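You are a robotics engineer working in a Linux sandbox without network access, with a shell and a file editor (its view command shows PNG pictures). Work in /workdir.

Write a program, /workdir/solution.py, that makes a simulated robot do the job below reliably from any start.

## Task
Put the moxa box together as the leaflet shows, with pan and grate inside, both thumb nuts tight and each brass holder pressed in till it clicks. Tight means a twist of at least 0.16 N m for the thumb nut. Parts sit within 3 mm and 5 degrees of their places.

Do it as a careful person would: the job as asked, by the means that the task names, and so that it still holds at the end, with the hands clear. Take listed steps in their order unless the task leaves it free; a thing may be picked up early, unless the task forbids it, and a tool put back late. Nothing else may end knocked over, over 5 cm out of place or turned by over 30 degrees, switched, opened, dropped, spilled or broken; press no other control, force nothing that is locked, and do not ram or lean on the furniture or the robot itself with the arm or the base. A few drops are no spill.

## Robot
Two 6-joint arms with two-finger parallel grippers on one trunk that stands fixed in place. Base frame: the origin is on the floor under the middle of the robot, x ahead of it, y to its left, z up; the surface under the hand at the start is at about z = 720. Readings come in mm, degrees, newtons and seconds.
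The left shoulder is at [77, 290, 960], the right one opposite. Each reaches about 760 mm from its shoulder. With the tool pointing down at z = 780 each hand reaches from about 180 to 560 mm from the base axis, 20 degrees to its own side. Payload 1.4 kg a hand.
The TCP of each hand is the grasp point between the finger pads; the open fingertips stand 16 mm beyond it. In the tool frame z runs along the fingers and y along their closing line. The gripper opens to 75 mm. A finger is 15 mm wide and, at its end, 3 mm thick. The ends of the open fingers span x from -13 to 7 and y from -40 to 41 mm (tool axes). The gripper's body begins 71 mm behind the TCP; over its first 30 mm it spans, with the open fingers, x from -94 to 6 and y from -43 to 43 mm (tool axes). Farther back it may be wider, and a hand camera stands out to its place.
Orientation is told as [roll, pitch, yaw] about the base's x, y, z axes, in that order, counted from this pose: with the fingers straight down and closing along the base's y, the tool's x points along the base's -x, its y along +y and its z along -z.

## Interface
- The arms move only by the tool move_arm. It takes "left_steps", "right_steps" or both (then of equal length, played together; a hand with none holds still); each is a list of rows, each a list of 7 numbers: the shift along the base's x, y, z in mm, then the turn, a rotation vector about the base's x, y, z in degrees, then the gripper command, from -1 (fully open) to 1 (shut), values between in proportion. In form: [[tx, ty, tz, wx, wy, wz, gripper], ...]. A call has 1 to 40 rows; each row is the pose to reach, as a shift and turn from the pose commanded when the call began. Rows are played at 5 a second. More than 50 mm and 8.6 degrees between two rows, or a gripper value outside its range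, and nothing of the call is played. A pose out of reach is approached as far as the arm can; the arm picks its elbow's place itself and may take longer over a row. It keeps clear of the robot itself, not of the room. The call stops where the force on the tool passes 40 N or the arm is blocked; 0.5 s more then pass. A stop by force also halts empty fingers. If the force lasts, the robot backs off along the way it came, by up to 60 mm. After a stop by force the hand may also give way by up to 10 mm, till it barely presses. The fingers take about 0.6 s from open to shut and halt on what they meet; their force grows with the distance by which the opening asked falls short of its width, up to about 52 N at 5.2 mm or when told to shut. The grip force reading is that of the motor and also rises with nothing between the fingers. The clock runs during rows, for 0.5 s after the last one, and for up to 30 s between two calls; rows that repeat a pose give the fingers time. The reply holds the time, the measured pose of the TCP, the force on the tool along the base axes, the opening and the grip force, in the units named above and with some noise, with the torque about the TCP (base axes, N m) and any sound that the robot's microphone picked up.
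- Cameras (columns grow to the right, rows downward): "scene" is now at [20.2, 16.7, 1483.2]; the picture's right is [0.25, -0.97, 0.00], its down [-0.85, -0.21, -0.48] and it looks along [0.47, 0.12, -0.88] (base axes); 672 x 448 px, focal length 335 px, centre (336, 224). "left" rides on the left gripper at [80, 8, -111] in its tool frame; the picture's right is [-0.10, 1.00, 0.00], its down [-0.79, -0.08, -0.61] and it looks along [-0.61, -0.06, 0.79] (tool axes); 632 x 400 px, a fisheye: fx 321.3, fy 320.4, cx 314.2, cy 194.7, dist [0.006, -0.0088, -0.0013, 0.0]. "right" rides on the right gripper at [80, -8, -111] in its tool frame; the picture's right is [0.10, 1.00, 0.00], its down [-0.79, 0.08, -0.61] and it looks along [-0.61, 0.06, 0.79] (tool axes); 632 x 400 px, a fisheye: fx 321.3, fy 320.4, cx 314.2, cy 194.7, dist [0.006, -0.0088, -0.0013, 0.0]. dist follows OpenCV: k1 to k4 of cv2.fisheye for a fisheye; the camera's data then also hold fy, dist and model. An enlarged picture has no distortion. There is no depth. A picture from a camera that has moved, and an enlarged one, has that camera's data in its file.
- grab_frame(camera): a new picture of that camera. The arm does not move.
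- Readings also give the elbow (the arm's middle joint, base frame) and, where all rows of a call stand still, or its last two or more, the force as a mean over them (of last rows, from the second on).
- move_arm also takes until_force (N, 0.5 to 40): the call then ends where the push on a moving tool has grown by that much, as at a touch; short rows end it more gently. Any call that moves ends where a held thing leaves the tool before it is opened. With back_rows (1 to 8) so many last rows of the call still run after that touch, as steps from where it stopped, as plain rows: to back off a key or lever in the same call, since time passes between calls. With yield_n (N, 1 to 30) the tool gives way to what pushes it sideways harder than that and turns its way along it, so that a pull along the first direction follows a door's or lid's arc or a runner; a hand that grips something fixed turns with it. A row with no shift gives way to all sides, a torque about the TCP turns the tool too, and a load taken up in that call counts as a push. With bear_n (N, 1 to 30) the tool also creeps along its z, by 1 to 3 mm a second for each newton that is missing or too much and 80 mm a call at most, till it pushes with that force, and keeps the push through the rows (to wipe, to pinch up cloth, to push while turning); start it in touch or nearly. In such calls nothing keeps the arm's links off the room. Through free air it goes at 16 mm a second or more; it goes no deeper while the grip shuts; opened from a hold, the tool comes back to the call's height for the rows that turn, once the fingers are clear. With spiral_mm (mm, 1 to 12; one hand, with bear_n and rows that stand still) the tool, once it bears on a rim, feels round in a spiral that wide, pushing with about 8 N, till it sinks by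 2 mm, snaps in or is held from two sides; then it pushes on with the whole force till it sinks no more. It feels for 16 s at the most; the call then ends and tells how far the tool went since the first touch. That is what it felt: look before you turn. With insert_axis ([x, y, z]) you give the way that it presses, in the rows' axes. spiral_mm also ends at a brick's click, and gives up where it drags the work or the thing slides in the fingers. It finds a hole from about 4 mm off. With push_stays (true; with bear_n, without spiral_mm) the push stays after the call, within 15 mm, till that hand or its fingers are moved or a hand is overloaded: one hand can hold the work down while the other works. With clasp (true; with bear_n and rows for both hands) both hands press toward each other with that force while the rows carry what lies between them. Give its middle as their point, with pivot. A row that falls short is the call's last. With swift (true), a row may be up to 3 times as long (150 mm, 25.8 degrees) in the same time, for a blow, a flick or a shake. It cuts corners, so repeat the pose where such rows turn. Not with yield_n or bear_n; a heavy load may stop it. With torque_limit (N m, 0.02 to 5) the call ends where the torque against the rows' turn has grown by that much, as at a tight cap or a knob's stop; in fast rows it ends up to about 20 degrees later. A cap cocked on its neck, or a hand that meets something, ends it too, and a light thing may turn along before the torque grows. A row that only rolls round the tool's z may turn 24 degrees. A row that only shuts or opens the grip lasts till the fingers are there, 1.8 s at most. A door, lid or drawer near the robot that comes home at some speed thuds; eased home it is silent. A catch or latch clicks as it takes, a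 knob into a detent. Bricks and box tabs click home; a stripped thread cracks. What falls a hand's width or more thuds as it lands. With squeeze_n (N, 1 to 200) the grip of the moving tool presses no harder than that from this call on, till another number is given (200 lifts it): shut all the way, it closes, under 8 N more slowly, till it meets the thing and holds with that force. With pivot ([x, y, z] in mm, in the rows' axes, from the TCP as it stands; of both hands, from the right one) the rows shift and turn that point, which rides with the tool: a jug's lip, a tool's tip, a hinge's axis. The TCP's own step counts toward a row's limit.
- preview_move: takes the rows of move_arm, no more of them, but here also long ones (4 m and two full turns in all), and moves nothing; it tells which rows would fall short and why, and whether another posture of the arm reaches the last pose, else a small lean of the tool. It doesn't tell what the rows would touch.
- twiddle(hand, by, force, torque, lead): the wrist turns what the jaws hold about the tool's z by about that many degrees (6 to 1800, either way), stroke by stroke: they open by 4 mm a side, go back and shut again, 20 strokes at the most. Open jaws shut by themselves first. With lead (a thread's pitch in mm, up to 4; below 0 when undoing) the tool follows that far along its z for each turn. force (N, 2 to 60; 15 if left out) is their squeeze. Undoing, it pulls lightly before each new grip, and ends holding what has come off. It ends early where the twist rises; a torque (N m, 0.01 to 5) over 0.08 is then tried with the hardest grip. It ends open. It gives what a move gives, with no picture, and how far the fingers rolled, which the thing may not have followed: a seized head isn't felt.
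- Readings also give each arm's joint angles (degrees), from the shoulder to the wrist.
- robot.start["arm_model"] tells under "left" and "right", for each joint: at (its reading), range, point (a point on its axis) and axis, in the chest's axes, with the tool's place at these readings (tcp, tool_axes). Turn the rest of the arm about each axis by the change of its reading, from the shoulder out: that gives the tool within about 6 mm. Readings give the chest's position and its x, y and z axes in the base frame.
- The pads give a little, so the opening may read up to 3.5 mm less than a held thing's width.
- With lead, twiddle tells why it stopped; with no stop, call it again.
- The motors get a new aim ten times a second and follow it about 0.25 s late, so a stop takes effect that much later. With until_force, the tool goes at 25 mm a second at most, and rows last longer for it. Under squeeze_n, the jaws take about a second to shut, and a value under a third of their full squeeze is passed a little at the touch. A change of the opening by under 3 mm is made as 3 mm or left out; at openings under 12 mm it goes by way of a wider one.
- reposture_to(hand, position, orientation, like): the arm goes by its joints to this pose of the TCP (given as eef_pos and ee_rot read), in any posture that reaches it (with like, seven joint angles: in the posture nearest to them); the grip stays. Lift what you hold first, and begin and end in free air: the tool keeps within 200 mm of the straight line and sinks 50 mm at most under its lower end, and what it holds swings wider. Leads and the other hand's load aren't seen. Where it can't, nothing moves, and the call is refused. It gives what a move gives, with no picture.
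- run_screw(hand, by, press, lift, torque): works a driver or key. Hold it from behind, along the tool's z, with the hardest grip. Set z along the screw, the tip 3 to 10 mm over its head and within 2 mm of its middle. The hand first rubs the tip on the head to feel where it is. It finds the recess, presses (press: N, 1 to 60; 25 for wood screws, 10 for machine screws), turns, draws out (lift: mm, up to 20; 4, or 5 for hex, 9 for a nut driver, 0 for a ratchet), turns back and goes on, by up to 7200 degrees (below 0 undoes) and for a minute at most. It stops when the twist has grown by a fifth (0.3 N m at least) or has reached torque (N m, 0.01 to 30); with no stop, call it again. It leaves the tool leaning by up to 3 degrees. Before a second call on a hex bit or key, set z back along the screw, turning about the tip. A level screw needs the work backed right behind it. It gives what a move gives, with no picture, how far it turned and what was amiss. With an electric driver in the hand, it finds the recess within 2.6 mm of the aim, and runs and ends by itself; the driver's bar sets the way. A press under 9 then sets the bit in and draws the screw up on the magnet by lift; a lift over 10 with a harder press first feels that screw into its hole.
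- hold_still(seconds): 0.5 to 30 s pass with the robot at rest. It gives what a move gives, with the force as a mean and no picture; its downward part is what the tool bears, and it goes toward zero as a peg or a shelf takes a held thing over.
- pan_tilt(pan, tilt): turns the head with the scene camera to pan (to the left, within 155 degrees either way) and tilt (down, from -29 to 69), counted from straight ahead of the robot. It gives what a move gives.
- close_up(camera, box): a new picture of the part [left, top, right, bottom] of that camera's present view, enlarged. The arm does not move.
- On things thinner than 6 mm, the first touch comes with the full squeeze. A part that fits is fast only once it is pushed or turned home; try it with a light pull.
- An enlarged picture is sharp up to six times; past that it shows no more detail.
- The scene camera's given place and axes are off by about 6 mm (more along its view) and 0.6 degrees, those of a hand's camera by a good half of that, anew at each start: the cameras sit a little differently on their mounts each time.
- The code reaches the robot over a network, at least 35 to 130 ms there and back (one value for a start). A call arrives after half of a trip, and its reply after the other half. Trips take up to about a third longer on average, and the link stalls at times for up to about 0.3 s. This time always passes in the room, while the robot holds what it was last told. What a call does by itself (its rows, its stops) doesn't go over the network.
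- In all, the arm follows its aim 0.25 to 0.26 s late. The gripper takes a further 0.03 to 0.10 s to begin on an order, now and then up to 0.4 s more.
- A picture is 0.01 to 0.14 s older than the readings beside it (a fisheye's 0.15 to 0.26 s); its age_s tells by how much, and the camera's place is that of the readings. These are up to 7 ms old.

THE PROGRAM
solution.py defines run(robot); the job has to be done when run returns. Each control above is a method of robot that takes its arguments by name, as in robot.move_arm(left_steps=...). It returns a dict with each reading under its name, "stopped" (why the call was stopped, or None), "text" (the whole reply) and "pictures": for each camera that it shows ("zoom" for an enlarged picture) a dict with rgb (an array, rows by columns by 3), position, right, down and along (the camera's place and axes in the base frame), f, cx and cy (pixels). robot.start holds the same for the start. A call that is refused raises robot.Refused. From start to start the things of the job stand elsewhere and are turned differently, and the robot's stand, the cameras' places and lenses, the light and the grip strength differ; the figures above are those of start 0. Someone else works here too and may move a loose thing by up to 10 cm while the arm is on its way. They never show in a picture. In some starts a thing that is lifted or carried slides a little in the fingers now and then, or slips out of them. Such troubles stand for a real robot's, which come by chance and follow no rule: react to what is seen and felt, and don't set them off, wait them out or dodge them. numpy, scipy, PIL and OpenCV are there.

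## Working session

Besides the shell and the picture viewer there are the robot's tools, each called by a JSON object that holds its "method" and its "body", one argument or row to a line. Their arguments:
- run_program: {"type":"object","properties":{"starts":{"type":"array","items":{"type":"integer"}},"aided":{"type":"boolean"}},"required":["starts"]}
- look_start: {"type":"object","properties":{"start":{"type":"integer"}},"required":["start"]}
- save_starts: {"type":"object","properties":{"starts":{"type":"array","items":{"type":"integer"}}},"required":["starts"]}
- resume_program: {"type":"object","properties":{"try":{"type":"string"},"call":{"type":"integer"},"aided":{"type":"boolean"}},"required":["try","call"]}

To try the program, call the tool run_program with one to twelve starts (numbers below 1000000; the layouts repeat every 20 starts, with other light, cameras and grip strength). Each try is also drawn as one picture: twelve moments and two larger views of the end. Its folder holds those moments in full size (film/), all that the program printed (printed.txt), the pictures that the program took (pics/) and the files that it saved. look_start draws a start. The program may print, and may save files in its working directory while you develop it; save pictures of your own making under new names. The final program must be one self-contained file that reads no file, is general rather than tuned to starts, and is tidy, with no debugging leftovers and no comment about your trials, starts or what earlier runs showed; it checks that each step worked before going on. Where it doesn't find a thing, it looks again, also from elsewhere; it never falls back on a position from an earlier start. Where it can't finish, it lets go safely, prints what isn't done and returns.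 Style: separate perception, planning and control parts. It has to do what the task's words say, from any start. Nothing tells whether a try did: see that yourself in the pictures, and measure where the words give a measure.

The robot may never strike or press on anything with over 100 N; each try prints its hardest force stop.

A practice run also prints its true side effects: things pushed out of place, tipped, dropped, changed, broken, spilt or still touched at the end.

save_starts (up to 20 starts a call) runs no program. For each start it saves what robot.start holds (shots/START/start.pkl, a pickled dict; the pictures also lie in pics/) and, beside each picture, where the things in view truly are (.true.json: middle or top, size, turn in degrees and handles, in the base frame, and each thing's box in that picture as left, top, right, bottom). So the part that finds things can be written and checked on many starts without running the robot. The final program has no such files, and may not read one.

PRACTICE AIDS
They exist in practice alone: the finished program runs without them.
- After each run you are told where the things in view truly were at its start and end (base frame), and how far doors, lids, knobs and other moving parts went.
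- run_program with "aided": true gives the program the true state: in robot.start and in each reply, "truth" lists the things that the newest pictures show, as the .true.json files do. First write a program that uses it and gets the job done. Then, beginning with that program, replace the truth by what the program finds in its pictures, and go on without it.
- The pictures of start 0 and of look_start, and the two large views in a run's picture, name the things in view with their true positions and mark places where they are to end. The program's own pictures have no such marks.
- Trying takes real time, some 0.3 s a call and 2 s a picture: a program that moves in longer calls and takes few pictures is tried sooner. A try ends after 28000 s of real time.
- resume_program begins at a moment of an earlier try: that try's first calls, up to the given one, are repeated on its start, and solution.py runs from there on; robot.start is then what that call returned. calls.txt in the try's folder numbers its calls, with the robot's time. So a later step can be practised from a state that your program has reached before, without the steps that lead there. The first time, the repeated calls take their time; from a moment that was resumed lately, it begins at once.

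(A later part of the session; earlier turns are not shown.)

```bash
cd /workdir; cat src/25_robot.py src/50_planning.py src/70_job.py
```

```text
# ======================================================================================
# The robot's own shape
# ======================================================================================

DOWN = np.diag([-1.0, 1.0, -1.0])       # the tool's axes when it points straight down
OPEN = 75.0

# A finger's outline as its camera sees it: x, distance from the pad, z (tool axes).
FINGER_OUTLINE = np.array([(7, 20, -43), (7, 7.8, -14), (7, 3, 13), (6.2, 2.4, 16), (5.2, 0.3, 16), (-4.4, 0, 14),
                           (-10.4, 0, 8), (-16.6, 0, 1), (-24.6, 0.5, -8), (-40.7, 1.6, -26)])
# A finger's sections: z, the x of its back, its thickness.
FINGER_SECTIONS = [(16, -4, 3), (12, -7, 3.5), (8, -11, 4), (3, -15, 5), (-3, -20, 6), (-10, -27, 7), (-18, -34, 10),
                   (-27, -43, 14), (-37, -58, 18), (-48, -88, 23), (-60, -88, 24), (-71, -88, 24)]


def aimed(azimuth, lean):
    """The tool's axes when it leans from straight down toward an azimuth, with its camera trailing."""
    return rot_z(azimuth) @ rot_y(-lean) @ DOWN


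def finger(points, width, side):
    return (np.asarray(points, float) + [0, width / 2, 0]) * [1, side, 1]


@functools.cache
def hand_balls(width):
    """Balls that cover the hand, with a margin that grows toward the wrist: centres (tool axes) and radii."""
    rings = []
    for z, back, thickness in FINGER_SECTIONS:
        xy = Rect(7 - back, thickness, (7 + back) / 2, thickness / 2).rim(3.0 + 0.15 * (16 - z))[0]
        xy = np.vstack([xy, [(x, y) for x in (7, back) for y in (0, thickness)]])
        rings += [(finger(raised(xy, z), width, side), np.full(len(xy), 0.06 * (16 - z))) for side in (-1, 1)]
    body = [(x, y, -86, 19) for x in range(-80, -7, 18) for y in (-32, -11, 11, 32)]
    camera = [(80, 0, -111, 24), *[(x, 0, -111, 9) for x in range(10, 70, 10)]]
    wrist = [(-44, 0, z, 46) for z in (-120, -145, -170)]
    rest = np.array(body + camera + wrist, float)
    return stacked([*rings, (rest[:, :3], rest[:, 3])])


class Linkage:
    """An arm as it is drawn. Its joints: swing, shoulder, elbow, wrist pitch, wrist yaw, roll."""
    LOW, HIGH = rad([[-148, -88, 2, -72, -88, -118], [148, 118, 165, 88, 88, 118]])
    STIFFNESS = np.array([80, 70, 80, 9, 10, 10]) * 1e3        # N mm to the radian
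    OFFSET, UPPER, FORE, WRIST, HAND = 20.0, 264.0, np.array([245.0, 0, 60]), 74.0, np.array([44, 0, 166.3])
    LOWER, KINK = norm(FORE), np.arctan2(FORE[2], FORE[0])
    FLANGE = rot_y(np.pi / 2)
    DECK = Prism(Rect(344, 900), 0, 851, BLACK)
    GIRTH = 80.0                # how far the arm stands out round its joints, with a margin

    def __init__(self, side):
        self.outward = 1 if side == "left" else -1
        self.base = np.array([60.0, 300 * self.outward, 960])
        self.foot = Prism(Disc(125, *self.base[:2]), 0, 1020, BLACK)
        self.neighbour = self.booth = None
        self.keep_off((230, -350 * self.outward))

    def keep_off(self, place):
        """Notes over which place the other hand waits."""
        self.neighbour = Prism(Disc(200, *place[:2]), 1010, 1400, BLACK)

    def frames(self, q):
        """A point on each joint's axis, the axes, and the tool's pose."""
        swing = rot_z(q[0])
        shoulder = self.base + swing[:, 0] * self.OFFSET
        elbow = shoulder + swing @ rot_y(q[1])[:, 2] * self.UPPER
        wrist = elbow + swing @ rot_y(q[1] + q[2] - np.pi / 2) @ self.FORE
        pitch = swing @ rot_y(q[1] + q[2] + q[3] - np.pi / 2)
        knuckle = wrist + pitch[:, 0] * self.WRIST
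        R = pitch @ rot_z(q[4]) @ rot_x(q[5]) @ self.FLANGE
        return (np.array([self.base, shoulder, elbow, wrist, knuckle, knuckle]),
                np.array([UP, swing[:, 1], swing[:, 1], swing[:, 1], pitch[:, 2], R[:, 2]]),
                pose(R, knuckle + R @ self.HAND))

    def tool(self, q):
        return self.frames(q)[2]

    def jacobian(self, q, point):
        """The step about a point on the tool that each joint makes."""
        points, axes, _ = self.frames(q)
        return np.r_[np.cross(axes, point - points).T, axes.T]

    def loads(self, q):
        """Roughly, the torque of the arm's own weight on the shoulder, elbow and wrist joints, in N m."""
        points, axes, T = self.frames(q)
        ends = np.vstack([points[1:], T[:3, 3]])
        middles, weights = (ends[1:] + ends[:-1]) / 2, np.array([13, 10, 4, 4, 8]) * 1e-3
        moments = np.array([weights[j:] @ (middles[j:] - points[j + 1]) for j in range(4)])
        return moments[:, 0] * axes[1:5, 1] - moments[:, 1] * axes[1:5, 0]

    def solve(self, T, stretch=False):
        """The joints for a tool pose. Where it is out of reach: None, or with stretch the straight arm."""
        R = T[:3, :3]
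        p = T[:3, 3] - R @ self.HAND - self.base
        swing = heading(p)
        z = R[:, 2] @ rot_z(swing)
        pitch, yaw = np.arctan2(-z[2], z[0]), np.arcsin(np.clip(z[1], -1, 1))
        rolled = (rot_z(swing) @ rot_y(pitch) @ rot_z(yaw)).T @ R @ self.FLANGE.T
        out, up = np.hypot(p[0], p[1]) - self.OFFSET - self.WRIST * np.cos(pitch), p[2] + self.WRIST * np.sin(pitch)
        cosine = (out ** 2 + up ** 2 - self.UPPER ** 2 - self.LOWER ** 2) / (2 * self.UPPER * self.LOWER)
        if abs(cosine) > 1 and not stretch:
            return None
        bend = np.arccos(np.clip(cosine, -1, 1))
        shoulder = np.arctan2(out, up) - np.arctan2(np.sin(bend), self.UPPER / self.LOWER + np.cos(bend))
        elbow = bend + self.KINK
        return np.array([swing, shoulder, elbow, wrap(pitch - shoulder - elbow + np.pi / 2), yaw,
                         np.arctan2(rolled[2, 1], rolled[1, 1])])

    def room(self, q):
        """How far the arm is from the booth's walls, and the hand from the deck, the arm's foot and the other hand."""
        (joints, _, T), (centres, radii) = self.frames(q), hand_balls(OPEN)
        points = apply(T, centres[-34:])
        return min(self.booth.distance(joints[2:5]).min() - self.GIRTH if self.booth else np.inf,
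                   *[(solid.distance(points) - radii[-34:]).min() for solid in (self.DECK, self.foot, self.neighbour)])

    def within_stops(self, q):
        return q.clip(self.LOW + rad(0.3), self.HIGH - rad(0.3))

    def slack(self, q):
        """How far the joints are from the nearest stop, or the elbow from being nearly straight."""
        if q is None:
            return -np.pi
        return min((q - self.LOW).min(), (self.HIGH - q).min(), q[2] - self.KINK - rad(14))


# ======================================================================================
# Planning: grips
# ======================================================================================

@dataclass(frozen=True)
class Handle:
    """A round stretch of a part that the pads can bear on, in heights above the end that is down."""
    width: float
    low: float
    high: float
    tips: tuple                 # how far down the fingertips may go
    squeeze: float = 200        # no limit
    flipped: bool = False       # whether the part's top is the end that is down

    def turn(self, upright):
        """An upright part, turned the way up that this handle is meant for."""
        return upright.flipped if self.flipped else upright


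HANDLES = {PAN: [Handle(16, 2, 18, (6,))], GRATE: [Handle(16, 4, 18, (7,))], LID: [Handle(22, 10, 36, (15,))],
           NUT: [Handle(24.6, 0, 16, (3.5, 8)), Handle(24.6, 2, 18, (3.5, 8), flipped=True)],
           HOLDER: [Handle(31, 18, 32, (20.5, 15)), Handle(24, 14, 31, (17,), flipped=True)],
           STICK: [Handle(18, 0, 90, (62,), 12), Handle(18, 0, 90, (62,), 12, flipped=True)]}
PAD_POINTS = [(-1, 0, 9), (1, 0, 13)]       # where a part's axis may cross the pads (tool axes)
APPROACH_GAP, RELEASE_GAP = 6.0, 4.0        # between an open finger and the part
MOUTH, WEDGE = UP * 29.5, np.array([-1.5, 0, 9.0])       # these meet when the fingertips sit in a holder's mouth
WEDGE_OPENING = 4.0
SPINS = rad(np.arange(0, 360, 15))


@dataclass(eq=False)
class Grip:
    """A way to hold a part."""
    handle: Handle
    hold: np.ndarray            # the part's pose in the tool's axes
    lean: float                 # between the fingers and the part's axis, in degrees
    cost: float

    def tool(self, part, spin=0.0):
        """The tool's pose at a part, turned about the part's axis."""
        return part.pose @ pose(rot_z(spin)) @ inv(self.hold)

    def spin_of(self, part, T):
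        """The spin that brings the tool nearest to a pose."""
        R = part.pose[:3, :3].T @ T[:3, :3] @ self.hold[:3, :3]
        return np.arctan2(R[1, 0] - R[0, 1], R[0, 0] + R[1, 1])


@functools.cache
def grips(shape):
    """The grips that have the fingers on either side of a part's axis, with enough of it on the pads."""
    found, widest = [], 115 if shape is HOLDER else 90 if shape.round else 70
    for handle, pad, lean in itertools.product(HANDLES[shape], PAD_POINTS, range(-widest, widest + 1, 5)):
        R = aimed(0, rad(lean))
        for tips in handle.tips:
            drop = -((np.array([(7, 0, 16), (-5, 0, 16)]) - pad) @ R[2]).min()
            T = pose(R, UP * (tips + drop) - R @ pad)
            x, _, z = apply(inv(T), np.outer(np.arange(handle.low, handle.high, 0.5), UP)).T
            bearing = 0.5 * np.sum((x < 6) & (z < 15) & (z > -5) & (x > z - 19.5))
            held = handle.turn(Body(shape, inv(T)))
            if bearing >= 4 and held.distance(hand_balls(handle.width + 1)[0]).min() > 0:
                found.append(Grip(handle, held.pose, lean, 0.12 * max(0, 10 - bearing) + 0.012 * abs(lean - 25)))
    return found


# ======================================================================================
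# Planning: room and reach
# ======================================================================================

def gaps(points, radii, bodies):
    """How near some balls come to each body that is anywhere near them."""
    middle = points.mean(0)
    reach = norm(points - middle, axis=1).max() + np.max(radii) + 30
    return np.array([np.min(body.distance(points) - radii) for body in bodies if body.distance(middle) < reach] + [99])


def hand_gaps(T, width, bodies):
    centres, radii = hand_balls(round(width))
    return gaps(apply(T, centres), radii, bodies)


def crowding(T, width, bodies):
    """The cost of how near the hand comes to things."""
    room = hand_gaps(T, width, bodies)
    return np.inf if room.min() < 1.2 else 0.1 * np.maximum(8 - room, 0).sum()


def strain(arm, T, rise):
    """The cost of an arm's posture at a tool pose, which it has to leave by rising."""
    q, linkage = arm.model.rough_joints(T), arm.linkage
    if linkage.slack(q) <= rad(2):
        return np.inf
    risen = arm.model.rough_joints(shifted(T, UP * rise))
    slack = min(linkage.slack(q), linkage.slack(risen) + rad(4))
    hemmed_in = T[0, 3] < 400 or q[0] * linkage.outward > 0 or norm(T[:2, 3] - linkage.neighbour.outline.centre) < 330
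    if slack <= rad(2) or hemmed_in and min(linkage.room(q), linkage.room(risen)) < 8:
        return np.inf
    shyness = sum(2 * np.exp(-(norm(T[:3, 3] - S[:3, 3]) / 30) ** 2 - (norm(T[:3, :3] - S[:3, :3]) / 0.5) ** 2)
                  for S in arm.setbacks)
    return 3 * max(0, 1 - slack / rad(25)) ** 2 + 0.25 * (q[4] ** 2 + q[5] ** 2 / 2) + shyness


def cheapest(options, further_cost):
    """The best of (cost, choice) pairs, where a further cost is slow to work out; or None."""
    best = (np.inf, None)
    for cost, choice in sorted(options, key=lambda option: option[0]):
        if cost >= best[0]:
            break
        best = min(best, (cost + further_cost(choice), choice), key=lambda option: option[0])
    return best[1]


@dataclass(eq=False)
class Stop:
    """A pose of the hand at which it takes or leaves a part."""
    tool: np.ndarray
    cost: float
    width: float
    obstacles: list

    def crowding(self):
        return crowding(self.tool, self.width, self.obstacles)


def stops(arm, grip, part, spins, gap, rise, obstacles):
    """The poses in reach at which the hand has a part in a grip, by the index of their spin."""
    tools = [grip.tool(part, spin) for spin in spins]
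    costs = [strain(arm, T, rise) if T[2, 2] < -0.3 else np.inf for T in tools]
    return {k: Stop(T, cost, grip.handle.width + 2 * gap, [part, *obstacles])
            for k, (T, cost) in enumerate(zip(tools, costs)) if cost < np.inf}


def pick_stops(scene, arm, grip, part):
    levelled_y = part.at(pose(rot_z(heading(part.axis)) @ rot_y(part.tilt), part.pose[:3, 3]))
    return stops(arm, grip, levelled_y if part.shape.round else part, SPINS, APPROACH_GAP, 50, scene.bodies(part))


def seat_stops(scene, arm, grip, seat, spins, *but):
    return stops(arm, grip, grip.handle.turn(scene.goal(seat)), spins, RELEASE_GAP, seat.hover, scene.bodies(*but))


# ======================================================================================
# Planning: which arm takes a part, how, and where to
# ======================================================================================

SHARED = np.array([400.0, 30, TABLE_HEIGHT])        # both arms reach round here with ease
# The tilts, in degrees, at which a round part may be let go on the board, and what each costs.
TILT_COSTS = {HOLDER: {0: 0, 9: 0.3, 18: 0.9, 81: 3, 95: 3.2, 108: 3.5, 180: 7},
              NUT: {0: 0, 9: 0.3, 18: 0.9, 27: 1.3, 81: 3, 95: 3.2, 108: 3.5, 180: 7},
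              STICK: {0: 1, 90: 0, 180: 1}}


@dataclass(eq=False)
class Transfer:
    """An arm takes a part to a seat or, with no seat, to where it is easier to take."""
    arm: "Arm"
    part: Body
    grip: Grip
    pick: Stop
    drop: Stop
    seat: Seat = None

    @property
    def toil(self):
        """How awkward it is to take the part."""
        return self.pick.cost + self.pick.crowding

    def crowding(self):
        return self.pick.crowding if self.pick.crowding == np.inf else self.pick.crowding + self.drop.crowding

    def turn_to(self, T):
        """How far the hand turns clockwise about the part's axis, from where it takes the part to a pose."""
        return wrap(self.grip.spin_of(self.part, self.pick.tool) - self.grip.spin_of(self.part, T))


def transfers(scene, arms, part, drops_of, seat=None):
    """All pairs of a pick and a drop, with their costs; a plate has to keep its heading or turn half round."""
    for arm, grip in itertools.product(arms, grips(part.shape)):
        picks = pick_stops(scene, arm, grip, part)
        for (k, drop), (i, pick) in itertools.product(drops_of(arm, grip) if picks else [], picks.items()):
            if part.shape.round or (i - k) % (len(SPINS) // 2) == 0:
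                yield grip.cost + pick.cost + 1.5 * drop.cost, Transfer(arm, part, grip, pick, drop, seat)


def to_seat(scene, arms, part, seat):
    """The best transfer that brings a part to a seat in one go, or None."""
    def drops_of(arm, grip):
        usable = grip.lean >= 10 and (part.shape is STICK or not grip.handle.flipped)
< truncated lines 316-424 >
...ee) > 1) + 1), key=len)
            run = run[max(0, len(run) - 21) // 2:][:21]
            worth = len(run) - 8 * grip.cost
            if len(run) > 4 and worth > best[0]:
                best = (worth, Transfer(arm, nut, grip, found[run[0]], found[run[-1]], seat))
    return best[1]


# ======================================================================================
# Planning: paths
# ======================================================================================

def ramp(arm, a, b, speed=1.0):
    """Joint rows from a to b that start and end gently; speed is a share of the fastest."""
    probes = [arm.linkage.tool(a + t * (b - a)) for t in np.linspace(0, 1, 7)]
    steps = np.array([step_between(A, B, A[:3, 3]) for A, B in zip(probes, probes[1:])])
    rows = 6 * max(norm(steps[:, :3], axis=1).max() / 45, norm(steps[:, 3:], axis=1).max() / rad(8)) / speed
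    pace = np.ones(int(np.ceil(rows)) + 1)
    pace[[0, -1]] = 0.5
    return [a + t * (b - a) for t in np.cumsum(pace) / pace.sum()]


def in_short_steps(arm, a, b):
    """Joint rows after a up to b: b alone, unless that is a longer step than the robot takes."""
    A = arm.linkage.tool(a)
    step = step_between(A, arm.linkage.tool(b), A[:3, 3])
    if norm(step[:3]) < 49 and norm(step[3:]) < rad(8.5):
        return [b]
    return in_short_steps(arm, a, (a + b) / 2) + in_short_steps(arm, (a + b) / 2, b)


def next_feel(misses):
    """Where to try next, from where a seat is thought to be, after the part has landed on its rim at these."""
    spots = np.array(list(itertools.product(np.arange(-4, 4.1, 0.5), repeat=2)))
    odds = (1 + (spots ** 2).sum(1) / 8) ** -3
    for miss in misses:
        odds *= 1 - 0.65 * np.exp(-((spots - miss[:2]) ** 2).sum(1) / 1.8)
    return np.r_[spots[odds.argmax()], 0]


def room_at(arm, q, width, bodies):
    """How far the hand, and what it holds, are from the nearest thing."""
    T = arm.model.tool(q)
    room = min(hand_gaps(T, width, bodies).min(), arm.linkage.room(q) + 20)
    return min(room, gaps(apply(T, arm.held.skin), 0, bodies).min()) if arm.held else room


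def lifted(arm, q, height):
    """The joints with the tool raised to a height; it draws in where the arm ends, and leans where the wrist does."""
    T = arm.model.tool(q)
    inward = unit((arm.linkage.base - T[:3, 3]) * [1, 1, 0])
    for back in range(0, 121, 15):
        raised_q = arm.model.joints(shifted(T, UP * max(height - T[2, 3], 0) + back * inward))
        if raised_q is not None and raised_q[2] > arm.linkage.KINK + rad(10):
            return arm.linkage.within_stops(raised_q)
    return q


def route(arm, goal, width, bodies):
    """The corners of the lowest clear path to some joints, or of the clearest."""
    start, best = arm.joints, (-np.inf, None)
    wanted = min(22, *(room_at(arm, q, width, bodies) - 3 for q in (start, goal)))
    lowest = min(arm.model.tool(q)[2, 3] for q in (start, goal))
    for height in lowest + np.arange(0, 280, 30):
        corners = [start, lifted(arm, start, height), lifted(arm, goal, height), goal]
        room = np.inf
        for leg, (a, b) in enumerate(zip(corners, corners[1:])):
            for t in spread(norm(b - a), 0.04):
                needed = wanted if leg != 1 else min(22, wanted + 100 * norm(b - a) * min(t, 1 - t))
                room = min(room, room_at(arm, a + t * (b - a), width, bodies) - needed)
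        best = max(best, (room, corners[1:]), key=lambda option: option[0])
        if room >= 0:
            break
    return best[1]


def run_up(arm, q, bodies):
    """From how far off each joint sets out for the last stretch, so that it comes from one side."""
    T = arm.linkage.tool(q)
    up = np.linalg.lstsq(arm.linkage.jacobian(q, T[:3, 3]), [0, 0, 12, 0, 0, 0], rcond=None)[0]
    size = np.clip(abs(up), rad(1.1), rad(8))

    def cost(lead):
        room = room_at(arm, q + lead, arm.width, bodies)
        return norm(arm.linkage.tool(q + lead)[:2, 3] - T[:2, 3]) + 4 * max(0, 10 - room)

    return min((size * [a, *np.where(up[1:4] < 0, -1, 1), b, 1] for a in (1, -1) for b in (1, -1)), key=cost)


def parking(scene, side):
    """Where a hand waits, out of the other's way and of the head's view: beside the board, once that is found."""
    azimuth, beside, at_first = (20, 330, 450) if side == "left" else (-10, -490, -315)
    return pose(aimed(rad(azimuth), rad(10)), (230, scene.pose[1, 3] + beside if scene else at_first, 1030))


def lookouts(scene, arm):
    """Poses from which a hand's camera sees its side of the table, and past the box."""
    side = arm.linkage.outward
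    poses = [pose(aimed(rad(side * azimuth), rad(lean)), apply(scene.pose, (x, side * y - 100 * (side < 0), 230)))
             for x, y, azimuth, lean in ((-60, 250, 0, 35), (-110, 40, -15, 20), (90, 170, -25, 50), (90, 50, -10, 45))]
    return [T for T in poses if strain(arm, T, 0) < np.inf]


def tips_clear(T, part):
    """How far the hand has to rise from a pose for its fingertips to be over a part."""
    near = part.skin[norm((part.skin - T[:3, 3])[:, :2], axis=1) < 35]
    return near[:, 2].max() + 3 - apply(T, [(7, 0, 16), (-5, 0, 16)])[:, 2].min()


# ======================================================================================
# The job
# ======================================================================================

TRIES = 12                      # for each seat; a part that has to be turned over takes a few
CLEAR_HEIGHT = 980              # a hand this high is out of the way


class Job:
    """Fills the seats in the leaflet's order; after each step or mishap it looks, and plans anew."""

    def __init__(self, robot):
        self.robot, self.ear = robot, Ear()
        self.arms = [Arm(robot, side, self.ear) for side in ("left", "right")]
        self.head = HeadCamera(robot, self.arms)
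        self.scene = None
        self.amiss = False          # whether a mishap may have left a hand among the things
        self.errand = None          # the transfer that a hand is in the middle of

    def park(self):
        """Takes the hands out of the way."""
        for arm, other in zip(self.arms, self.arms[::-1]):
            T = parking(self.scene, arm.side)
            other.linkage.keep_off(T[:3, 3])
            if norm(arm.tool[:3, 3] - T[:3, 3]) > 40:
                arm.travel(T, self.scene.bodies() if self.scene else [])
            arm.resume()

    def find_scene(self):
        """Finds the board with the head's camera."""
        self.park()
        for pan, tilt in ((9, 57), (9, 50), (20, 57), (-2, 57), (9, 64)):
            self.robot.pan_tilt(pan=pan, tilt=tilt)
            board = find_board(self.head.frame())
            if board is not None:
                self.scene = Scene(board)
                for arm in self.arms:
                    arm.linkage.booth = self.scene.booth
                self.park()
                self.robot.pan_tilt(pan=float(0.8 * deg(heading(board[:3, 3] - [0, 20, 0]))), tilt=57)
                if self.head.learn_pose(self.scene):
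                    return
        self.scene = None
        raise Mishap("the work board doesn't show")

    def get_bearings(self):
        """Finds the things, and where the cameras and hands truly are."""
        self.find_scene()
        survey(self.scene, self.head)
        for arm in self.arms:
            side = arm.linkage.outward
            for y, azimuth, lean, opening in ((130, 40, 30, 45), (40, 10, 15, 23)):
                at = (410, self.scene.pose[1, 3] + side * y - 130 * (side < 0), 930)
                arm.travel(pose(aimed(rad(-side * azimuth), rad(lean)), at), self.scene.bodies(), opening)
                whole = arm.camera.frame()
                arm.camera.learn_mount(whole)
                arm.camera.learn_pose([arm.camera.placed(whole)], self.scene)
            self.park()

    def look_around(self, shape):
        """Looks for one more part with the hands' cameras, also where the head can't see."""
        known = self.scene.surely_loose(shape)
        for arm in self.arms:
            for T in lookouts(self.scene, arm):
                arm.travel(T, self.scene.bodies(), OPEN)
                whole = look(self.scene, arm)
                search(self.scene, arm.camera, whole, [whole])
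                if self.scene.surely_loose(shape) - known:
                    return self.park()
            self.park()

    def plan(self, seat):
        """Looks, and returns the next transfer for a seat; or None where a part turns out to be in it."""
        scene = self.scene
        survey(scene, self.head)
        if scene.adopt(seat):
            return None
        way = next_transfer(scene, self.arms, seat) if scene.surely_loose(seat.shape) else None
        if not way and not scene.all_found(seat.shape):
            self.look_around(seat.shape)
            if scene.adopt(seat):
                return None
            way = next_transfer(scene, self.arms, seat)
        if not way:
            scene.start_afresh(seat.shape)
            raise Mishap(f"no {seat.shape.name} is found where a hand can take it")
        return way

    def fetch(self, seat):
        """Brings a part to a seat, or a step nearer to it."""
        scene, seat.turned = self.scene, 0.0
        way = self.plan(seat)
        if not way:
            return
        with way.arm.trying(way.pick.tool):
            take(scene, way)
            self.errand = way
            way.arm.rise(45)
            way.arm.check_grip()
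        with way.arm.trying(way.drop.tool):
            self.insert(way) if way.seat else stage(scene, way)
        self.errand = None

    def unload(self, way):
        """After a mishap with a part in the hand: puts it back, or looks whether it has fallen into its seat."""
        scene, arm, seat = self.scene, way.arm, way.seat
        arm.run([arm.commanded] * 5)
        if arm.width > 5:
            arm.rise(40)
            set_down(scene, arm, way.pick.tool)
        elif seat in scene.seats and norm((arm.tool - way.drop.tool)[:2, 3]) < 30:
            arm.rise(15)
            arm.open(way.pick.width)
            seen = look_at_seat(scene, arm, seat)
            if seen:
                scene.loose[seen] = CONFIRMED
                scene.adopt(seat)

    def insert(self, way):
        """Sets the held part into its seat, lets go and looks that it is there."""
        scene, arm, seat = self.scene, way.arm, way.seat
        enter(scene, arm, seat, way.drop.tool)
        scene.put(seat)
        arm.held = None
        let_go(arm, way.grip.handle.width, tips_clear(arm.tool, seat.part) + 25)
        if seat in scene.seats:
            self.check(arm, seat)

    def check(self, arm, seat):
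        """Looks at a part in its seat; where it shows to be amiss, it counts as loose again."""
        scene = self.scene
        seen = look_at_seat(scene, arm, seat)
        if seen and seat.shape is NUT and not (seat.fast and seat.turned > rad(1800)):
            over = seen.pose[2, 3] - scene.goal(seat).pose[2, 3]
            if abs(over - seat.proud) > 3:
                seat.fast, seat.turned = False, 2 * np.pi * max(NUT_TRAVEL - over, 0) / PITCH
        if seat.fast or seen and scene.sits_in(seat, seen):
            return scene.put(seat, seen)
        if seen:
            seat.part, scene.loose[seen] = None, CONFIRMED
            raise Mishap(f"the {seat.shape.name} doesn't sit right")
        self.park()
        if self.strayed(seat):
            raise Mishap(f"the {seat.shape.name} isn't in its seat")

    def strayed(self, seat):
        """Whether the part that was left in a seat shows elsewhere; the seat then counts as empty."""
        scene, part = self.scene, seat.part
        seat.part = None
        survey(scene, self.head)
        if not scene.adopt(seat) and not scene.all_found(seat.shape):
            seat.part = part
            scene.forget_doubtful()
        return not seat.part

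    def finish(self, seat):
        """Tightens a nut, or presses a holder, that is in its seat."""
        scene = self.scene
        planner, skill = (to_turn, tighten) if seat.shape is NUT else (to_press, press)
        way = planner(scene, self.arms, seat)
        if not way:
            raise Mishap(f"no hand can work on the {seat.shape.name}")
        if any(arm is not way.arm and arm.tool[2, 3] < CLEAR_HEIGHT for arm in self.arms):
            self.park()
        hover(scene, way)
        if any(arm.setbacks for arm in self.arms):
            self.check(way.arm, seat)
            hover(scene, way)
        with way.arm.trying(way.pick.tool):
            skill(scene, way)
        self.check(way.arm, seat)

    def withdraw(self):
        """After a mishap: sets down what is held, lets go, and takes the hands up and away."""
        way, self.errand = self.errand, None
        if way and way.arm.held:
            with reported():
                self.unload(way)
        if way and way.arm.held and way.arm.width > 5:
            with reported():
                put_down(self.scene, way.arm)
        for arm in self.arms:
            if arm.held or arm.tool[2, 3] < CLEAR_HEIGHT:
                with reported():
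                    let_go(arm, arm.width if arm.opening < 1 else arm.opening - 2 * RELEASE_GAP, 55)
        self.park()

    def fill(self, seat):
        """Works on a seat till it is done, or the tries are used up."""
        self.ear.clicked = False
        for _ in range(TRIES):
            try:
                if self.amiss:
                    self.withdraw()
                self.amiss = False
                if not seat.done:
                    self.finish(seat) if seat.part else self.fetch(seat)
                if seat.done or not seat.part or any(arm.adrift for arm in self.arms):
                    self.park()
                if seat.done:
                    break
            except Mishap as mishap:
                print(mishap)
                self.amiss = True
        for arm in self.arms:
            arm.setbacks.clear()
        return seat.done

    def last_look(self):
        """Whether the sticks, which nothing holds fast, are all still in their holders."""
        whole = self.head.frame()
        views = [self.head.zoom(whole, np.vstack([part.skin for part in self.scene.seated]), 4)]
        return not any([self.strayed(seat) for seat in self.scene.seats
                        if seat.shape is STICK and not still_there(self.scene, views, seat.part, 0.4)])

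    def work(self):
        self.get_bearings()
        for _ in range(3):
            if not all(self.fill(seat) for seat in self.scene.seats) or self.last_look():
                break


def run(robot):
    job = Job(robot)
    with reported():
        job.work()
    with reported():
        job.withdraw()
    left = [seat.shape.name for seat in job.scene.seats if not seat.done] if job.scene else ["everything"]
    print("Not done: " + ", ".join(left) if left else "The moxa box is put together.")
```

```bash
cd /workdir; awk -F'[][ ]' '$2>=630 && $2<=692' runs/046_start338/printed.txt | cut -c1-190; awk '$1>=638 && $1<=648 || $1>=662 && $1<=672' runs/046_start338/calls.log | grep -v "^#" | cut -c1-250; echo;  awk '$1>=346 && $1<=372' runs/046_start338/calls.log | grep -v "^#" | cut -c1-200
```

```text
[630 t1343] FILLED moxa stick
[630 t1343] CHECKPOINT 11
[635 t1343] survey 1 []
[635 t1343] PLAN r  stick [ 458. -247.] t0 g0.2 pick az5 ln45 c0.0+0.3 -> seat az45 ln45 c0.0+0.5 bend50
[637 t1348] pose True rest [-0.   0.  -0.1] [ 0.    0.08 -0.07]
[638 t1348] find moxa stick OK m0.84 n173 moved [0.2 0.6 0.3] [-0.2  0.5 -0. ] err[0.2 0.2 0.2] tilt 0.3/0 yaw -90.0/-90.0
[641 t1358] settle [-1.5 -0.5  0.8] [-0.  0.  0.] lag [-0.2 -0.2  0.4  0.2  0.2  0. ]
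[645 t1370] MISHAP the right arm was stopped: stopped in row 10 (right hand): the held thing left the tool; the commanded pose is now the measured one
[661 t1381] survey 1 []
[661 t1381] PLAN r  stick [ 577. -143.] t90 g0.9 pick az11 ln40 c0.0+0.8 -> board az60 ln40 c1.0+1.0 bend48
[663 t1394] pose True rest [-0.2 -0.5 -0. ] [-0.01  0.03 -0.05]
[664 t1394] find moxa stick OK m0.88 n236 moved [0.1 0.4 0.7] [ 0.1 -0.3 -0.1] err[ 0.5 -0.1  0.2] tilt 89.6/90 yaw -16.9/-79.0
[665 t1399] settle [-0.4  0.4 -0.9] [-0.1  0.3  0. ] lag [ 0.1  0.3  0.1 -0.2 -0.2 -0.1]
[669 t1413] MISHAP the right arm was stopped: stopped in row 23 (right hand): the held thing left the tool; the commanded pose is now the measured one
[685 t1427] survey 1 []
[685 t1427] PLAN l  stick [347. 276.] t90 g0.5 pick az60 ln-25 c0.1+0.7 -> seat az-15 ln65 c0.0+0.5 bend111
[687 t1434] pose True rest [-0.2  0.4 -0. ] [-0.04 -0.17  0.07]
[688 t1434] find moxa stick OK m0.97 n234 moved [ 0.1 -0.1 -0.5] [0.1 0.1 0.1] err[-0.4 -0.  -0.5] tilt 90.1/90 yaw 70.7/-30.0
[689 t1439] settle [-0.5 -0.3  1. ] [-0.   0.   0.1] lag [ 0.1  0.3  0.1 -0.2 -0.2 -0.1]
638 close_up {'camera': 'right', 'box': [213, 0, 423, 210]}
639 t1352.0 right 13 {} [471.7, -242.8, 844.7] [0.2, -45.5, 6.2] F [0.4, -0.8, 0.1] M [0.01, 0.01, 0.02] w 29.6 0.2  stops so far: 1, the hardest at 40 N
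640 t1355.2 right 13 {} [470.0, -242.8, 844.2] [0.1, -45.4, 6.1] F [0.9, -0.5, 0.3] M [-0.01, 0.03, 0.04] w 29.6 0.0  stops so far: 1, the hardest at 40 N
641 t1358.4 right 13 {} [470.9, -243.3, 844.1] [0.7, -45.3, 5.6] F [-1.2, -0.5, -0.9] M [0.02, -0.03, -0.01] w 29.6 0.1  stops so far: 1, the hardest at 40 N
642 t1360.8 right 9 {} [469.2, -243.4, 814.4] [0.6, -45.1, 5.8] F [-0.1, -0.1, -0.2] M [-0.03, 0.01, 0.02] w 29.6 0.0  stops so far: 1, the hardest at 40 N
643 t1363.4 right 6 {'squeeze_n': 12} [469.1, -243.6, 813.4] [0.7, -45.3, 5.7] F [-0.3, -0.8, 0.5] M [-0.02, 0.04, 0.05] w 17.2 12.9  stops so far: 1, the hardest at 40 N
644 t1366.0 right 10 {} [471.7, -244.0, 856.4] [0.7, -45.1, 5.5] F [0.5, -0.2, 0.0] M [0.01, 0.0, 0.01] w 17.2 12.2  stops so far: 1, the hardest at 40 N
645 t1369.8 right 18 {} [552.4, -57.3, 970.4] [0.5, -46.7, 28.0] F [3.1, 0.7, 1.2] M [-0.03, 0.04, 0.05] w 0.0 30.7 stopped in row 10 (right hand): the held thing left the tool; the commanded pose is now the measured one heard: thud stops so far: 1, 
646 t1371.4 right 5 {} [552.6, -57.8, 970.4] [0.6, -46.7, 27.9] F [0.6, -0.1, 0.2] M [0.04, 0.0, 0.0] w 0.0 30.9  stops so far: 1, the hardest at 40 N
647 t1372.4 right 2 {} [552.6, -57.8, 970.4] [0.6, -46.7, 27.9] F [-0.4, -0.3, -0.5] M [-0.03, 0.01, 0.0] w 0.0 30.6  stops so far: 1, the hardest at 40 N
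648 t1373.7 right 3 {} [552.7, -58.1, 970.4] [0.6, -46.7, 27.9] F [-0.4, -0.3, 0.2] M [0.02, 0.0, -0.01] w 8.0 0.0  stops so far: 1, the hardest at 40 N
662 t1394.0 right 16 {} [565.7, -144.1, 804.7] [1.1, -41.2, 11.0] F [1.2, -0.8, -0.3] M [0.03, 0.01, 0.03] w 30.0 0.0  stops so far: 1, the hardest at 40 N
663 grab_frame {'camera': 'right'}
664 close_up {'camera': 'right', 'box': [208, 0, 419, 210]}
665 t1399.1 right 13 {} [567.1, -145.2, 774.4] [1.4, -41.3, 10.6] F [-0.5, 0.1, 0.3] M [-0.02, 0.03, -0.01] w 30.0 0.0  stops so far: 1, the hardest at 40 N
666 t1400.9 right 6 {} [565.6, -144.3, 754.7] [1.3, -41.0, 10.8] F [-0.1, -0.3, 0.4] M [0.02, 0.02, -0.02] w 30.0 0.1  stops so far: 1, the hardest at 40 N
667 t1403.7 right 6 {'squeeze_n': 12} [566.4, -144.2, 754.5] [0.9, -40.8, 10.9] F [-0.1, -0.4, 1.1] M [0.04, -0.03, 0.02] w 16.8 9.7  stops so far: 1, the hardest at 40 N
668 t1406.3 right 10 {} [563.4, -145.9, 795.4] [0.8, -39.9, 11.0] F [-0.3, -0.4, -0.6] M [-0.03, -0.02, -0.02] w 16.8 9.8  stops so far: 1, the hardest at 40 N
669 t1413.4 right 24 {} [349.6, 250.8, 795.1] [1.3, -41.9, 60.0] F [-1.1, -2.6, 0.8] M [0.01, -0.01, 0.02] w 0.0 13.9 stopped in row 23 (right hand): the held thing left the tool; the commanded pose is now the measured one heard: thud stops so far: 1
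670 t1415.0 right 5 {} [349.7, 250.9, 796.1] [1.3, -41.8, 60.0] F [-0.1, 0.7, -0.1] M [0.01, -0.02, -0.02] w 0.0 13.8  stops so far: 1, the hardest at 40 N
671 t1416.0 right 2 {} [349.8, 250.6, 796.4] [1.3, -41.8, 59.9] F [1.2, 2.2, 0.2] M [0.03, 0.02, 0.02] w 0.0 13.4  stops so far: 1, the hardest at 40 N
672 t1417.3 right 3 {} [349.5, 250.6, 796.0] [1.3, -41.7, 60.0] F [-0.4, -0.7, -0.2] M [0.0, 0.0, -0.02] w 8.0 0.1  stops so far: 1, the hardest at 40 N

346 grab_frame {'camera': 'right'}
347 close_up {'camera': 'right', 'box': [212, 0, 422, 210]}
348 t813.0 right 21 {} [254.1, -339.8, 1031.5] [0.9, -10.0, -9.6] F [0.6, 0.2, 1.0] M [0.01, -0.01, 0.0] w 38.8 0.0 
349 t817.7 left 20 {} [598.0, 109.8, 869.5] [-1.0, -28.4, -13.3] F [-1.3, 1.0, 0.4] M [0.0, -0.03, 0.0] w 4.8 0.0 
350 grab_frame {'camera': 'left'}
351 t821.0 left 13 {} [595.4, 113.1, 837.0] [-0.7, -28.4, -13.4] F [0.1, -0.2, 0.8] M [0.01, -0.03, 0.01] w 4.8 0.0 
352 t822.8 left 6 {} [597.0, 113.6, 825.8] [-0.8, -28.7, -13.3] F [-0.1, 0.1, 0.1] M [0.01, -0.03, 0.02] w 4.8 0.1 
353 t824.2 left 4 {} [597.7, 112.6, 824.0] [-0.8, -28.9, -13.3] F [0.0, -1.2, 3.4] M [0.07, 0.01, 0.0] w 4.6 0.1 
354 t827.0 left 11 {} [596.4, 111.8, 824.3] [-0.9, -28.7, -13.5] F [1.7, -1.1, 0.2] M [0.04, 0.02, -0.03] w 4.2 0.1 
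355 t828.9 left 14 {} [596.9, 111.2, 823.1] [-0.3, -28.8, -13.8] F [-2.1, 1.6, 1.9] M [-0.05, 0.01, 0.01] w 4.2 0.1 stopped in row 7 (left hand): the force on the tool passed its limit at 40 N (the re
356 t830.1 left 2 {} [597.6, 112.6, 822.2] [-0.3, -28.9, -13.7] F [0.6, 0.0, 0.7] M [0.01, 0.01, 0.01] w 0.0 41.6  stops so far: 1, the hardest at 40 N
357 t832.7 left 10 {} [593.2, 114.5, 850.6] [-0.2, -27.6, -13.7] F [1.4, 0.2, -0.5] M [0.03, -0.02, 0.02] w 0.0 41.3  stops so far: 1, the hardest at 40 N
358 t833.7 left 2 {} [591.5, 116.6, 848.2] [-0.1, -27.2, -13.7] F [2.9, -0.8, -0.5] M [0.0, 0.04, 0.05] w 0.0 41.4  stops so far: 1, the hardest at 40 N
359 t835.0 left 3 {} [591.2, 116.6, 846.6] [-0.2, -27.0, -13.6] F [-2.1, 0.0, -0.9] M [0.0, -0.03, 0.04] w 8.0 0.0  stops so far: 1, the hardest at 40 N
360 t837.8 left 11 {} [587.1, 120.3, 893.2] [0.1, -25.8, -13.7] F [-0.3, 0.3, -0.9] M [0.04, -0.03, 0.02] w 8.0 0.0  stops so far: 1, the hardest at 40 N
361 t842.5 left 20 {} [253.1, 481.3, 1024.0] [0.0, -7.6, 21.7] F [1.2, 0.5, 0.3] M [0.01, 0.01, 0.02] w 8.0 0.1  stops so far: 1, the hardest at 40 N
362 reposture_to {'hand': 'left', 'position': [254.29186523797065, 475.79733261133816, 1029.4976548025809], 'orientation': [-0.3681500190194081, -8.220191709876959, 21.48221838630435], 'like': [-41.5,
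363 t848.0 left 20 {} [594.7, 116.5, 865.4] [-2.0, -33.6, -42.4] F [-1.8, 0.6, 0.0] M [0.0, 0.03, -0.01] w 4.0 0.0  stops so far: 1, the hardest at 40 N
364 grab_frame {'camera': 'left'}
365 grab_frame {'camera': 'left'}
366 close_up {'camera': 'left', 'box': [207, 0, 417, 210]}
367 t850.4 left 6 {} [597.9, 115.4, 869.5] [-1.7, -34.1, -42.6] F [-1.7, 1.1, -0.8] M [0.03, -0.01, 0.0] w 4.0 0.1  stops so far: 1, the hardest at 40 N
368 grab_frame {'camera': 'left'}
369 t853.8 left 13 {} [596.4, 116.6, 836.8] [-2.0, -33.8, -42.8] F [0.7, 1.2, 0.8] M [0.01, 0.04, 0.02] w 4.0 0.0  stops so far: 1, the hardest at 40 N
370 t855.5 left 6 {} [597.1, 116.1, 825.2] [-1.9, -34.0, -42.8] F [-1.3, 0.4, 0.3] M [0.05, 0.02, 0.03] w 4.0 0.0  stops so far: 1, the hardest at 40 N
371 t856.9 left 4 {} [598.8, 115.2, 823.5] [-1.7, -34.5, -43.0] F [-1.0, 1.4, 2.9] M [0.07, 0.01, -0.03] w 4.0 0.1  stops so far: 1, the hardest at 40 N
372 t859.7 left 11 {} [599.2, 115.2, 824.3] [-1.8, -34.7, -43.2] F [0.3, -0.9, 1.0] M [-0.02, 0.0, -0.01] w 4.0 0.1  stops so far: 1, the hardest at 40 N
```

```bash
cd /workdir; sed -n 185,305p src/50_planning.py; grep -l "left the tool" runs/0[34]*/calls.log | while read f; do echo $f $(grep -c "^[0-9].*left the tool" $f); done
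```

```text
                yield grip.cost + pick.cost + 1.5 * drop.cost, Transfer(arm, part, grip, pick, drop, seat)


def to_seat(scene, arms, part, seat):
    """The best transfer that brings a part to a seat in one go, or None."""
    def drops_of(arm, grip):
        usable = grip.lean >= 10 and (part.shape is STICK or not grip.handle.flipped)
        found = seat_stops(scene, arm, grip, seat, SPINS, part) if usable else {}
        for stop in found.values():         # at a steep lean the camera sees a top edge on, and judges it less well
            stop.cost += 0.02 * abs(grip.lean - 25) * (part.shape in (NUT, HOLDER))
        return found.items()

    return cheapest(transfers(scene, arms, part, drops_of, seat), Transfer.crowding)


def free_spots(scene, part):
    """The part as it would stand on free places of the board: where both arms reach, and near each."""
    others = scene.bodies(part, scene.booth, scene.board)
    spots = [part.at(scene.pose @ pose(at=(x, y, 14))) for x in (-120, -90, -60) for y in range(-390, 391, 30)]
    free = [spot for spot in spots if scene.board.distance(spot.skin * [1, 1, 0] + UP * spot.pose[2, 3]).max() < 5
            and gaps(spot.skin, 0, others).min() > (20 if part.shape in PLATES else 35)]
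    anchors = SHARED + [(0, 0, 0), (0, 70, 0), (-100, -270, 0), (-100, 230, 0)] if free else []
    return list(dict.fromkeys(min(free, key=lambda spot: norm(spot.middle - anchor)) for anchor in anchors))


def righting_cost(scene, arms, part):
    """How hard it is to take a lying part so that it can then be stood up."""
    steep = [grip for grip in grips(part.shape) if grip.lean in (-45, 55) and not grip.handle.flipped]
    return min((stop.cost + stop.crowding + (grip.lean < 0) for arm, grip in itertools.product(arms, steep)
                for stop in stops(arm, grip, part, [0.0, np.pi], APPROACH_GAP, 50, scene.bodies()).values()), default=6)


def to_board(scene, arms, part):
    """The best transfer that sets a part down on the board, as near to upright as the hand can turn it."""
    spots, others, tilts = free_spots(scene, part), scene.bodies(part), TILT_COSTS.get(part.shape)

    @functools.cache
    def laid(spot, azimuth, tilt):
        R = rot_z(rad(azimuth)) @ rot_y(rad(tilt))
        return rested(scene, part.at(pose(R, spot.middle - R @ part.shape.middle)), part)

    @functools.cache
    def what_follows(spot, azimuth, tilt):
        if not 45 < abs(tilt) < 135:
            return norm(spot.middle - SHARED) / 150
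        lying = laid(spot, azimuth, np.sign(tilt) * (90 if part.shape is STICK else 85))
        clear = gaps(lying.skin, 0, scene.bodies(part, scene.booth, scene.board)).min() > 15
        return min(righting_cost(scene, arms, lying), 6) if clear else np.inf

    def tilted_drops(arm, grip):
        for tilt in [sign * tilt for tilt in tilts for sign in (1, -1)[:1 + (0 < tilt < 180)]]:
            lean = wrap(grip.lean - tilt + 180 * grip.handle.flipped, 360)
            for spot, azimuth in itertools.product(spots, range(0, 360, 30)) if -36 < lean < 46 else []:
                for stop in stops(arm, grip, laid(spot, azimuth, tilt), [0.0], RELEASE_GAP, 50, others).values():
                    stop.cost += tilts[abs(tilt)] + what_follows(spot, azimuth, tilt)
                    yield 0, stop

    def flat_drops(arm, grip):
        return [item for spot in spots for item in stops(arm, grip, spot, SPINS, RELEASE_GAP, 50, others).items()]

    return cheapest(transfers(scene, arms, part, tilted_drops if tilts else flat_drops), Transfer.crowding)


def to_stand(scene, arms, stick):
    """The best transfer that brings a stick to the empty stand that is handiest, and handier than its own."""
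    for stand in sorted(scene.stands, key=lambda stand: -stand.middle[1]):
        if stand is scene.stand_of(stick):
            break
        if all(scene.stand_of(other) is not stand for other in scene.loose):
            way = to_seat(scene, arms, stick, Seat(STICK, apply(inv(scene.box.pose), stand.pose[:3, 3]), 18))
            if way:
                return way
    return None


def toward_seat(scene, arms, part, seat):
    """The transfer that brings a part to a seat or, where that is hard, to a better place; or None."""
    direct = to_seat(scene, arms, part, seat)
    at_ease = part.shape.round and part.tilt < 0.2 and norm((part.middle - SHARED)[:2]) < 100
    if direct and (at_ease or direct.grip.cost + direct.toil < 3):
        return direct
    detour = to_stand(scene, arms, part) if part.shape is STICK else None
    if not detour and not (direct and part.shape is STICK):
        detour = to_board(scene, arms, part)
    return detour if not direct or detour and detour.toil < direct.toil - 1.5 else direct


def next_transfer(scene, arms, seat):
    """What to do next to fill a seat, or None where no part can be taken."""
    def awkwardness(part):
        return 4 * (scene.loose[part] < SURE) + round(part.tilt / 1.2) + norm(part.middle - arms[0].linkage.base) / 500

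    parts = sorted((part for part in scene.loose if part.shape is seat.shape), key=awkwardness)
    return next(filter(None, (toward_seat(scene, arms, part, seat) for part in parts)), None)


def to_press(scene, arms, seat):
    """The best way to set the fingertips into a holder's mouth, or None; a hand that leans less presses harder."""
    mouth, others, options = apply(seat.part.pose, MOUTH), scene.bodies(seat.part, scene.host(seat)), []
    for arm, lean, azimuth in itertools.product(arms, range(15, 46, 5), SPINS):
        R = aimed(azimuth, rad(lean))
        T = pose(R, mouth - R @ WEDGE)
        stop = Stop(T, strain(arm, T, 50) + 0.06 * abs(lean - 20), WEDGE_OPENING, others)
        options.append((stop.cost, Transfer(arm, seat.part, None, stop, stop, seat)))
    return cheapest(options, Transfer.crowding)


def to_turn(scene, arms, seat):
    """The longest stroke by which a hand can turn a nut clockwise, or None."""
    nut = scene.goal(seat, 3.5)         # so high that the fingertips don't brush the lid
    spins, best = rad(np.arange(180, -180, -7.5)), (0, None)
    for arm, grip in itertools.product(arms, grips(NUT)):
        if 15 <= grip.lean <= 45 and grip.cost < 0.5 and not grip.handle.flipped:
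            found = stops(arm, grip, nut, spins, APPROACH_GAP, 50, scene.bodies(seat.part))
            free = [k for k, stop in found.items() if stop.cost < 2.3 and stop.crowding < 2.5]
            run = max(np.split(free, np.flatnonzero(np.diff(free) > 1) + 1), key=len)
            run = run[max(0, len(run) - 21) // 2:][:21]
            worth = len(run) - 8 * grip.cost
            if len(run) > 4 and worth > best[0]:
                best = (worth, Transfer(arm, nut, grip, found[run[0]], found[run[-1]], seat))
    return best[1]
runs/035_start24/calls.log 1
runs/036_start24/calls.log 1
runs/037_start210/calls.log 4
runs/038_start300/calls.log 2
runs/038_start301/calls.log 1
runs/046_start338/calls.log 2
```

```bash
cd /workdir; for d in runs/035_start24 runs/037_start210 runs/038_start300 runs/038_start301; do echo == $d; grep -E "PLAN|left the tool" $d/printed.txt | grep -B1 "left the tool" | cut -c1-130; done; grep -l "left the tool" runs/0*/printed.txt | tr '\n' ' '
```

```text
== runs/035_start24
[392 t843] PLAN r holder [ 345. -379.] t0 g0.3 pick az-74 ln50 c0.4+0.2 -> seat az30 ln50 c0.0+1.0 bend39
[400 t866] MISHAP the right arm was stopped: stopped in row 9 (right hand): the held thing left the tool; the commanded pose is no
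== runs/037_start210
[377 t858] PLAN l holder [ 328. -251.] t0 g0.4 pick az-66 ln40 c0.0+0.2 -> seat az-15 ln40 c0.0+1.0 bend67
[385 t880] MISHAP the left arm was stopped: stopped in row 10 (left hand): the held thing left the tool; the commanded pose is now
[399 t895] PLAN l holder [ 325. -247.] t0 g0.3 pick az-24 ln50 c0.1+0.2 -> seat az-30 ln50 c0.1+1.0 bend78
[406 t916] MISHAP the left arm was stopped: stopped in row 10 (left hand): the held thing left the tool; the commanded pose is now
--
[556 t1183] PLAN l holder [ 265. -129.] t180 g0.3 pick az-59 ln50 c0.0+0.4 -> board az-90 ln-35 c3.9+0.5 bend80
[564 t1214] MISHAP the left arm was stopped: stopped in row 9 (left hand): the held thing left the tool; the commanded pose is now
--
[605 t1280] PLAN l holder [358. 252.] t81 g0.3 pick az60 ln-31 c0.1+0.2 -> seat az-15 ln50 c0.0+1.0 bend94
[612 t1298] MISHAP the left arm was stopped: stopped in row 9 (left hand): the held thing left the tool; the commanded pose is now
== runs/038_start300
[472 t1063] PLAN l holder [286. -18.] t82 g0.7 pick az-165 ln-2 c0.8+0.2 -> board az-60 ln-1 c3.4+0.4 bend102
[480 t1101] MISHAP the left arm was stopped: stopped in row 11 (left hand): the held thing left the tool; the commanded pose is no
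--
[560 t1255] PLAN l holder [355. 261.] t81 g0.3 pick az69 ln-31 c0.1+0.2 -> seat az-29 ln50 c0.5+1.0 bend100
[568 t1278] MISHAP the left arm was stopped: stopped in row 6 (left hand): the held thing left the tool; the commanded pose is now
== runs/038_start301
[354 t827] PLAN l holder [ 578. -164.] t0 g0.6 pick az-64 ln55 c1.0+1.2 -> seat az-46 ln55 c0.7+1.0 bend83
[363 t852] MISHAP the left arm was stopped: stopped in row 5 (left hand): the held thing left the tool; the commanded pose is now 
```

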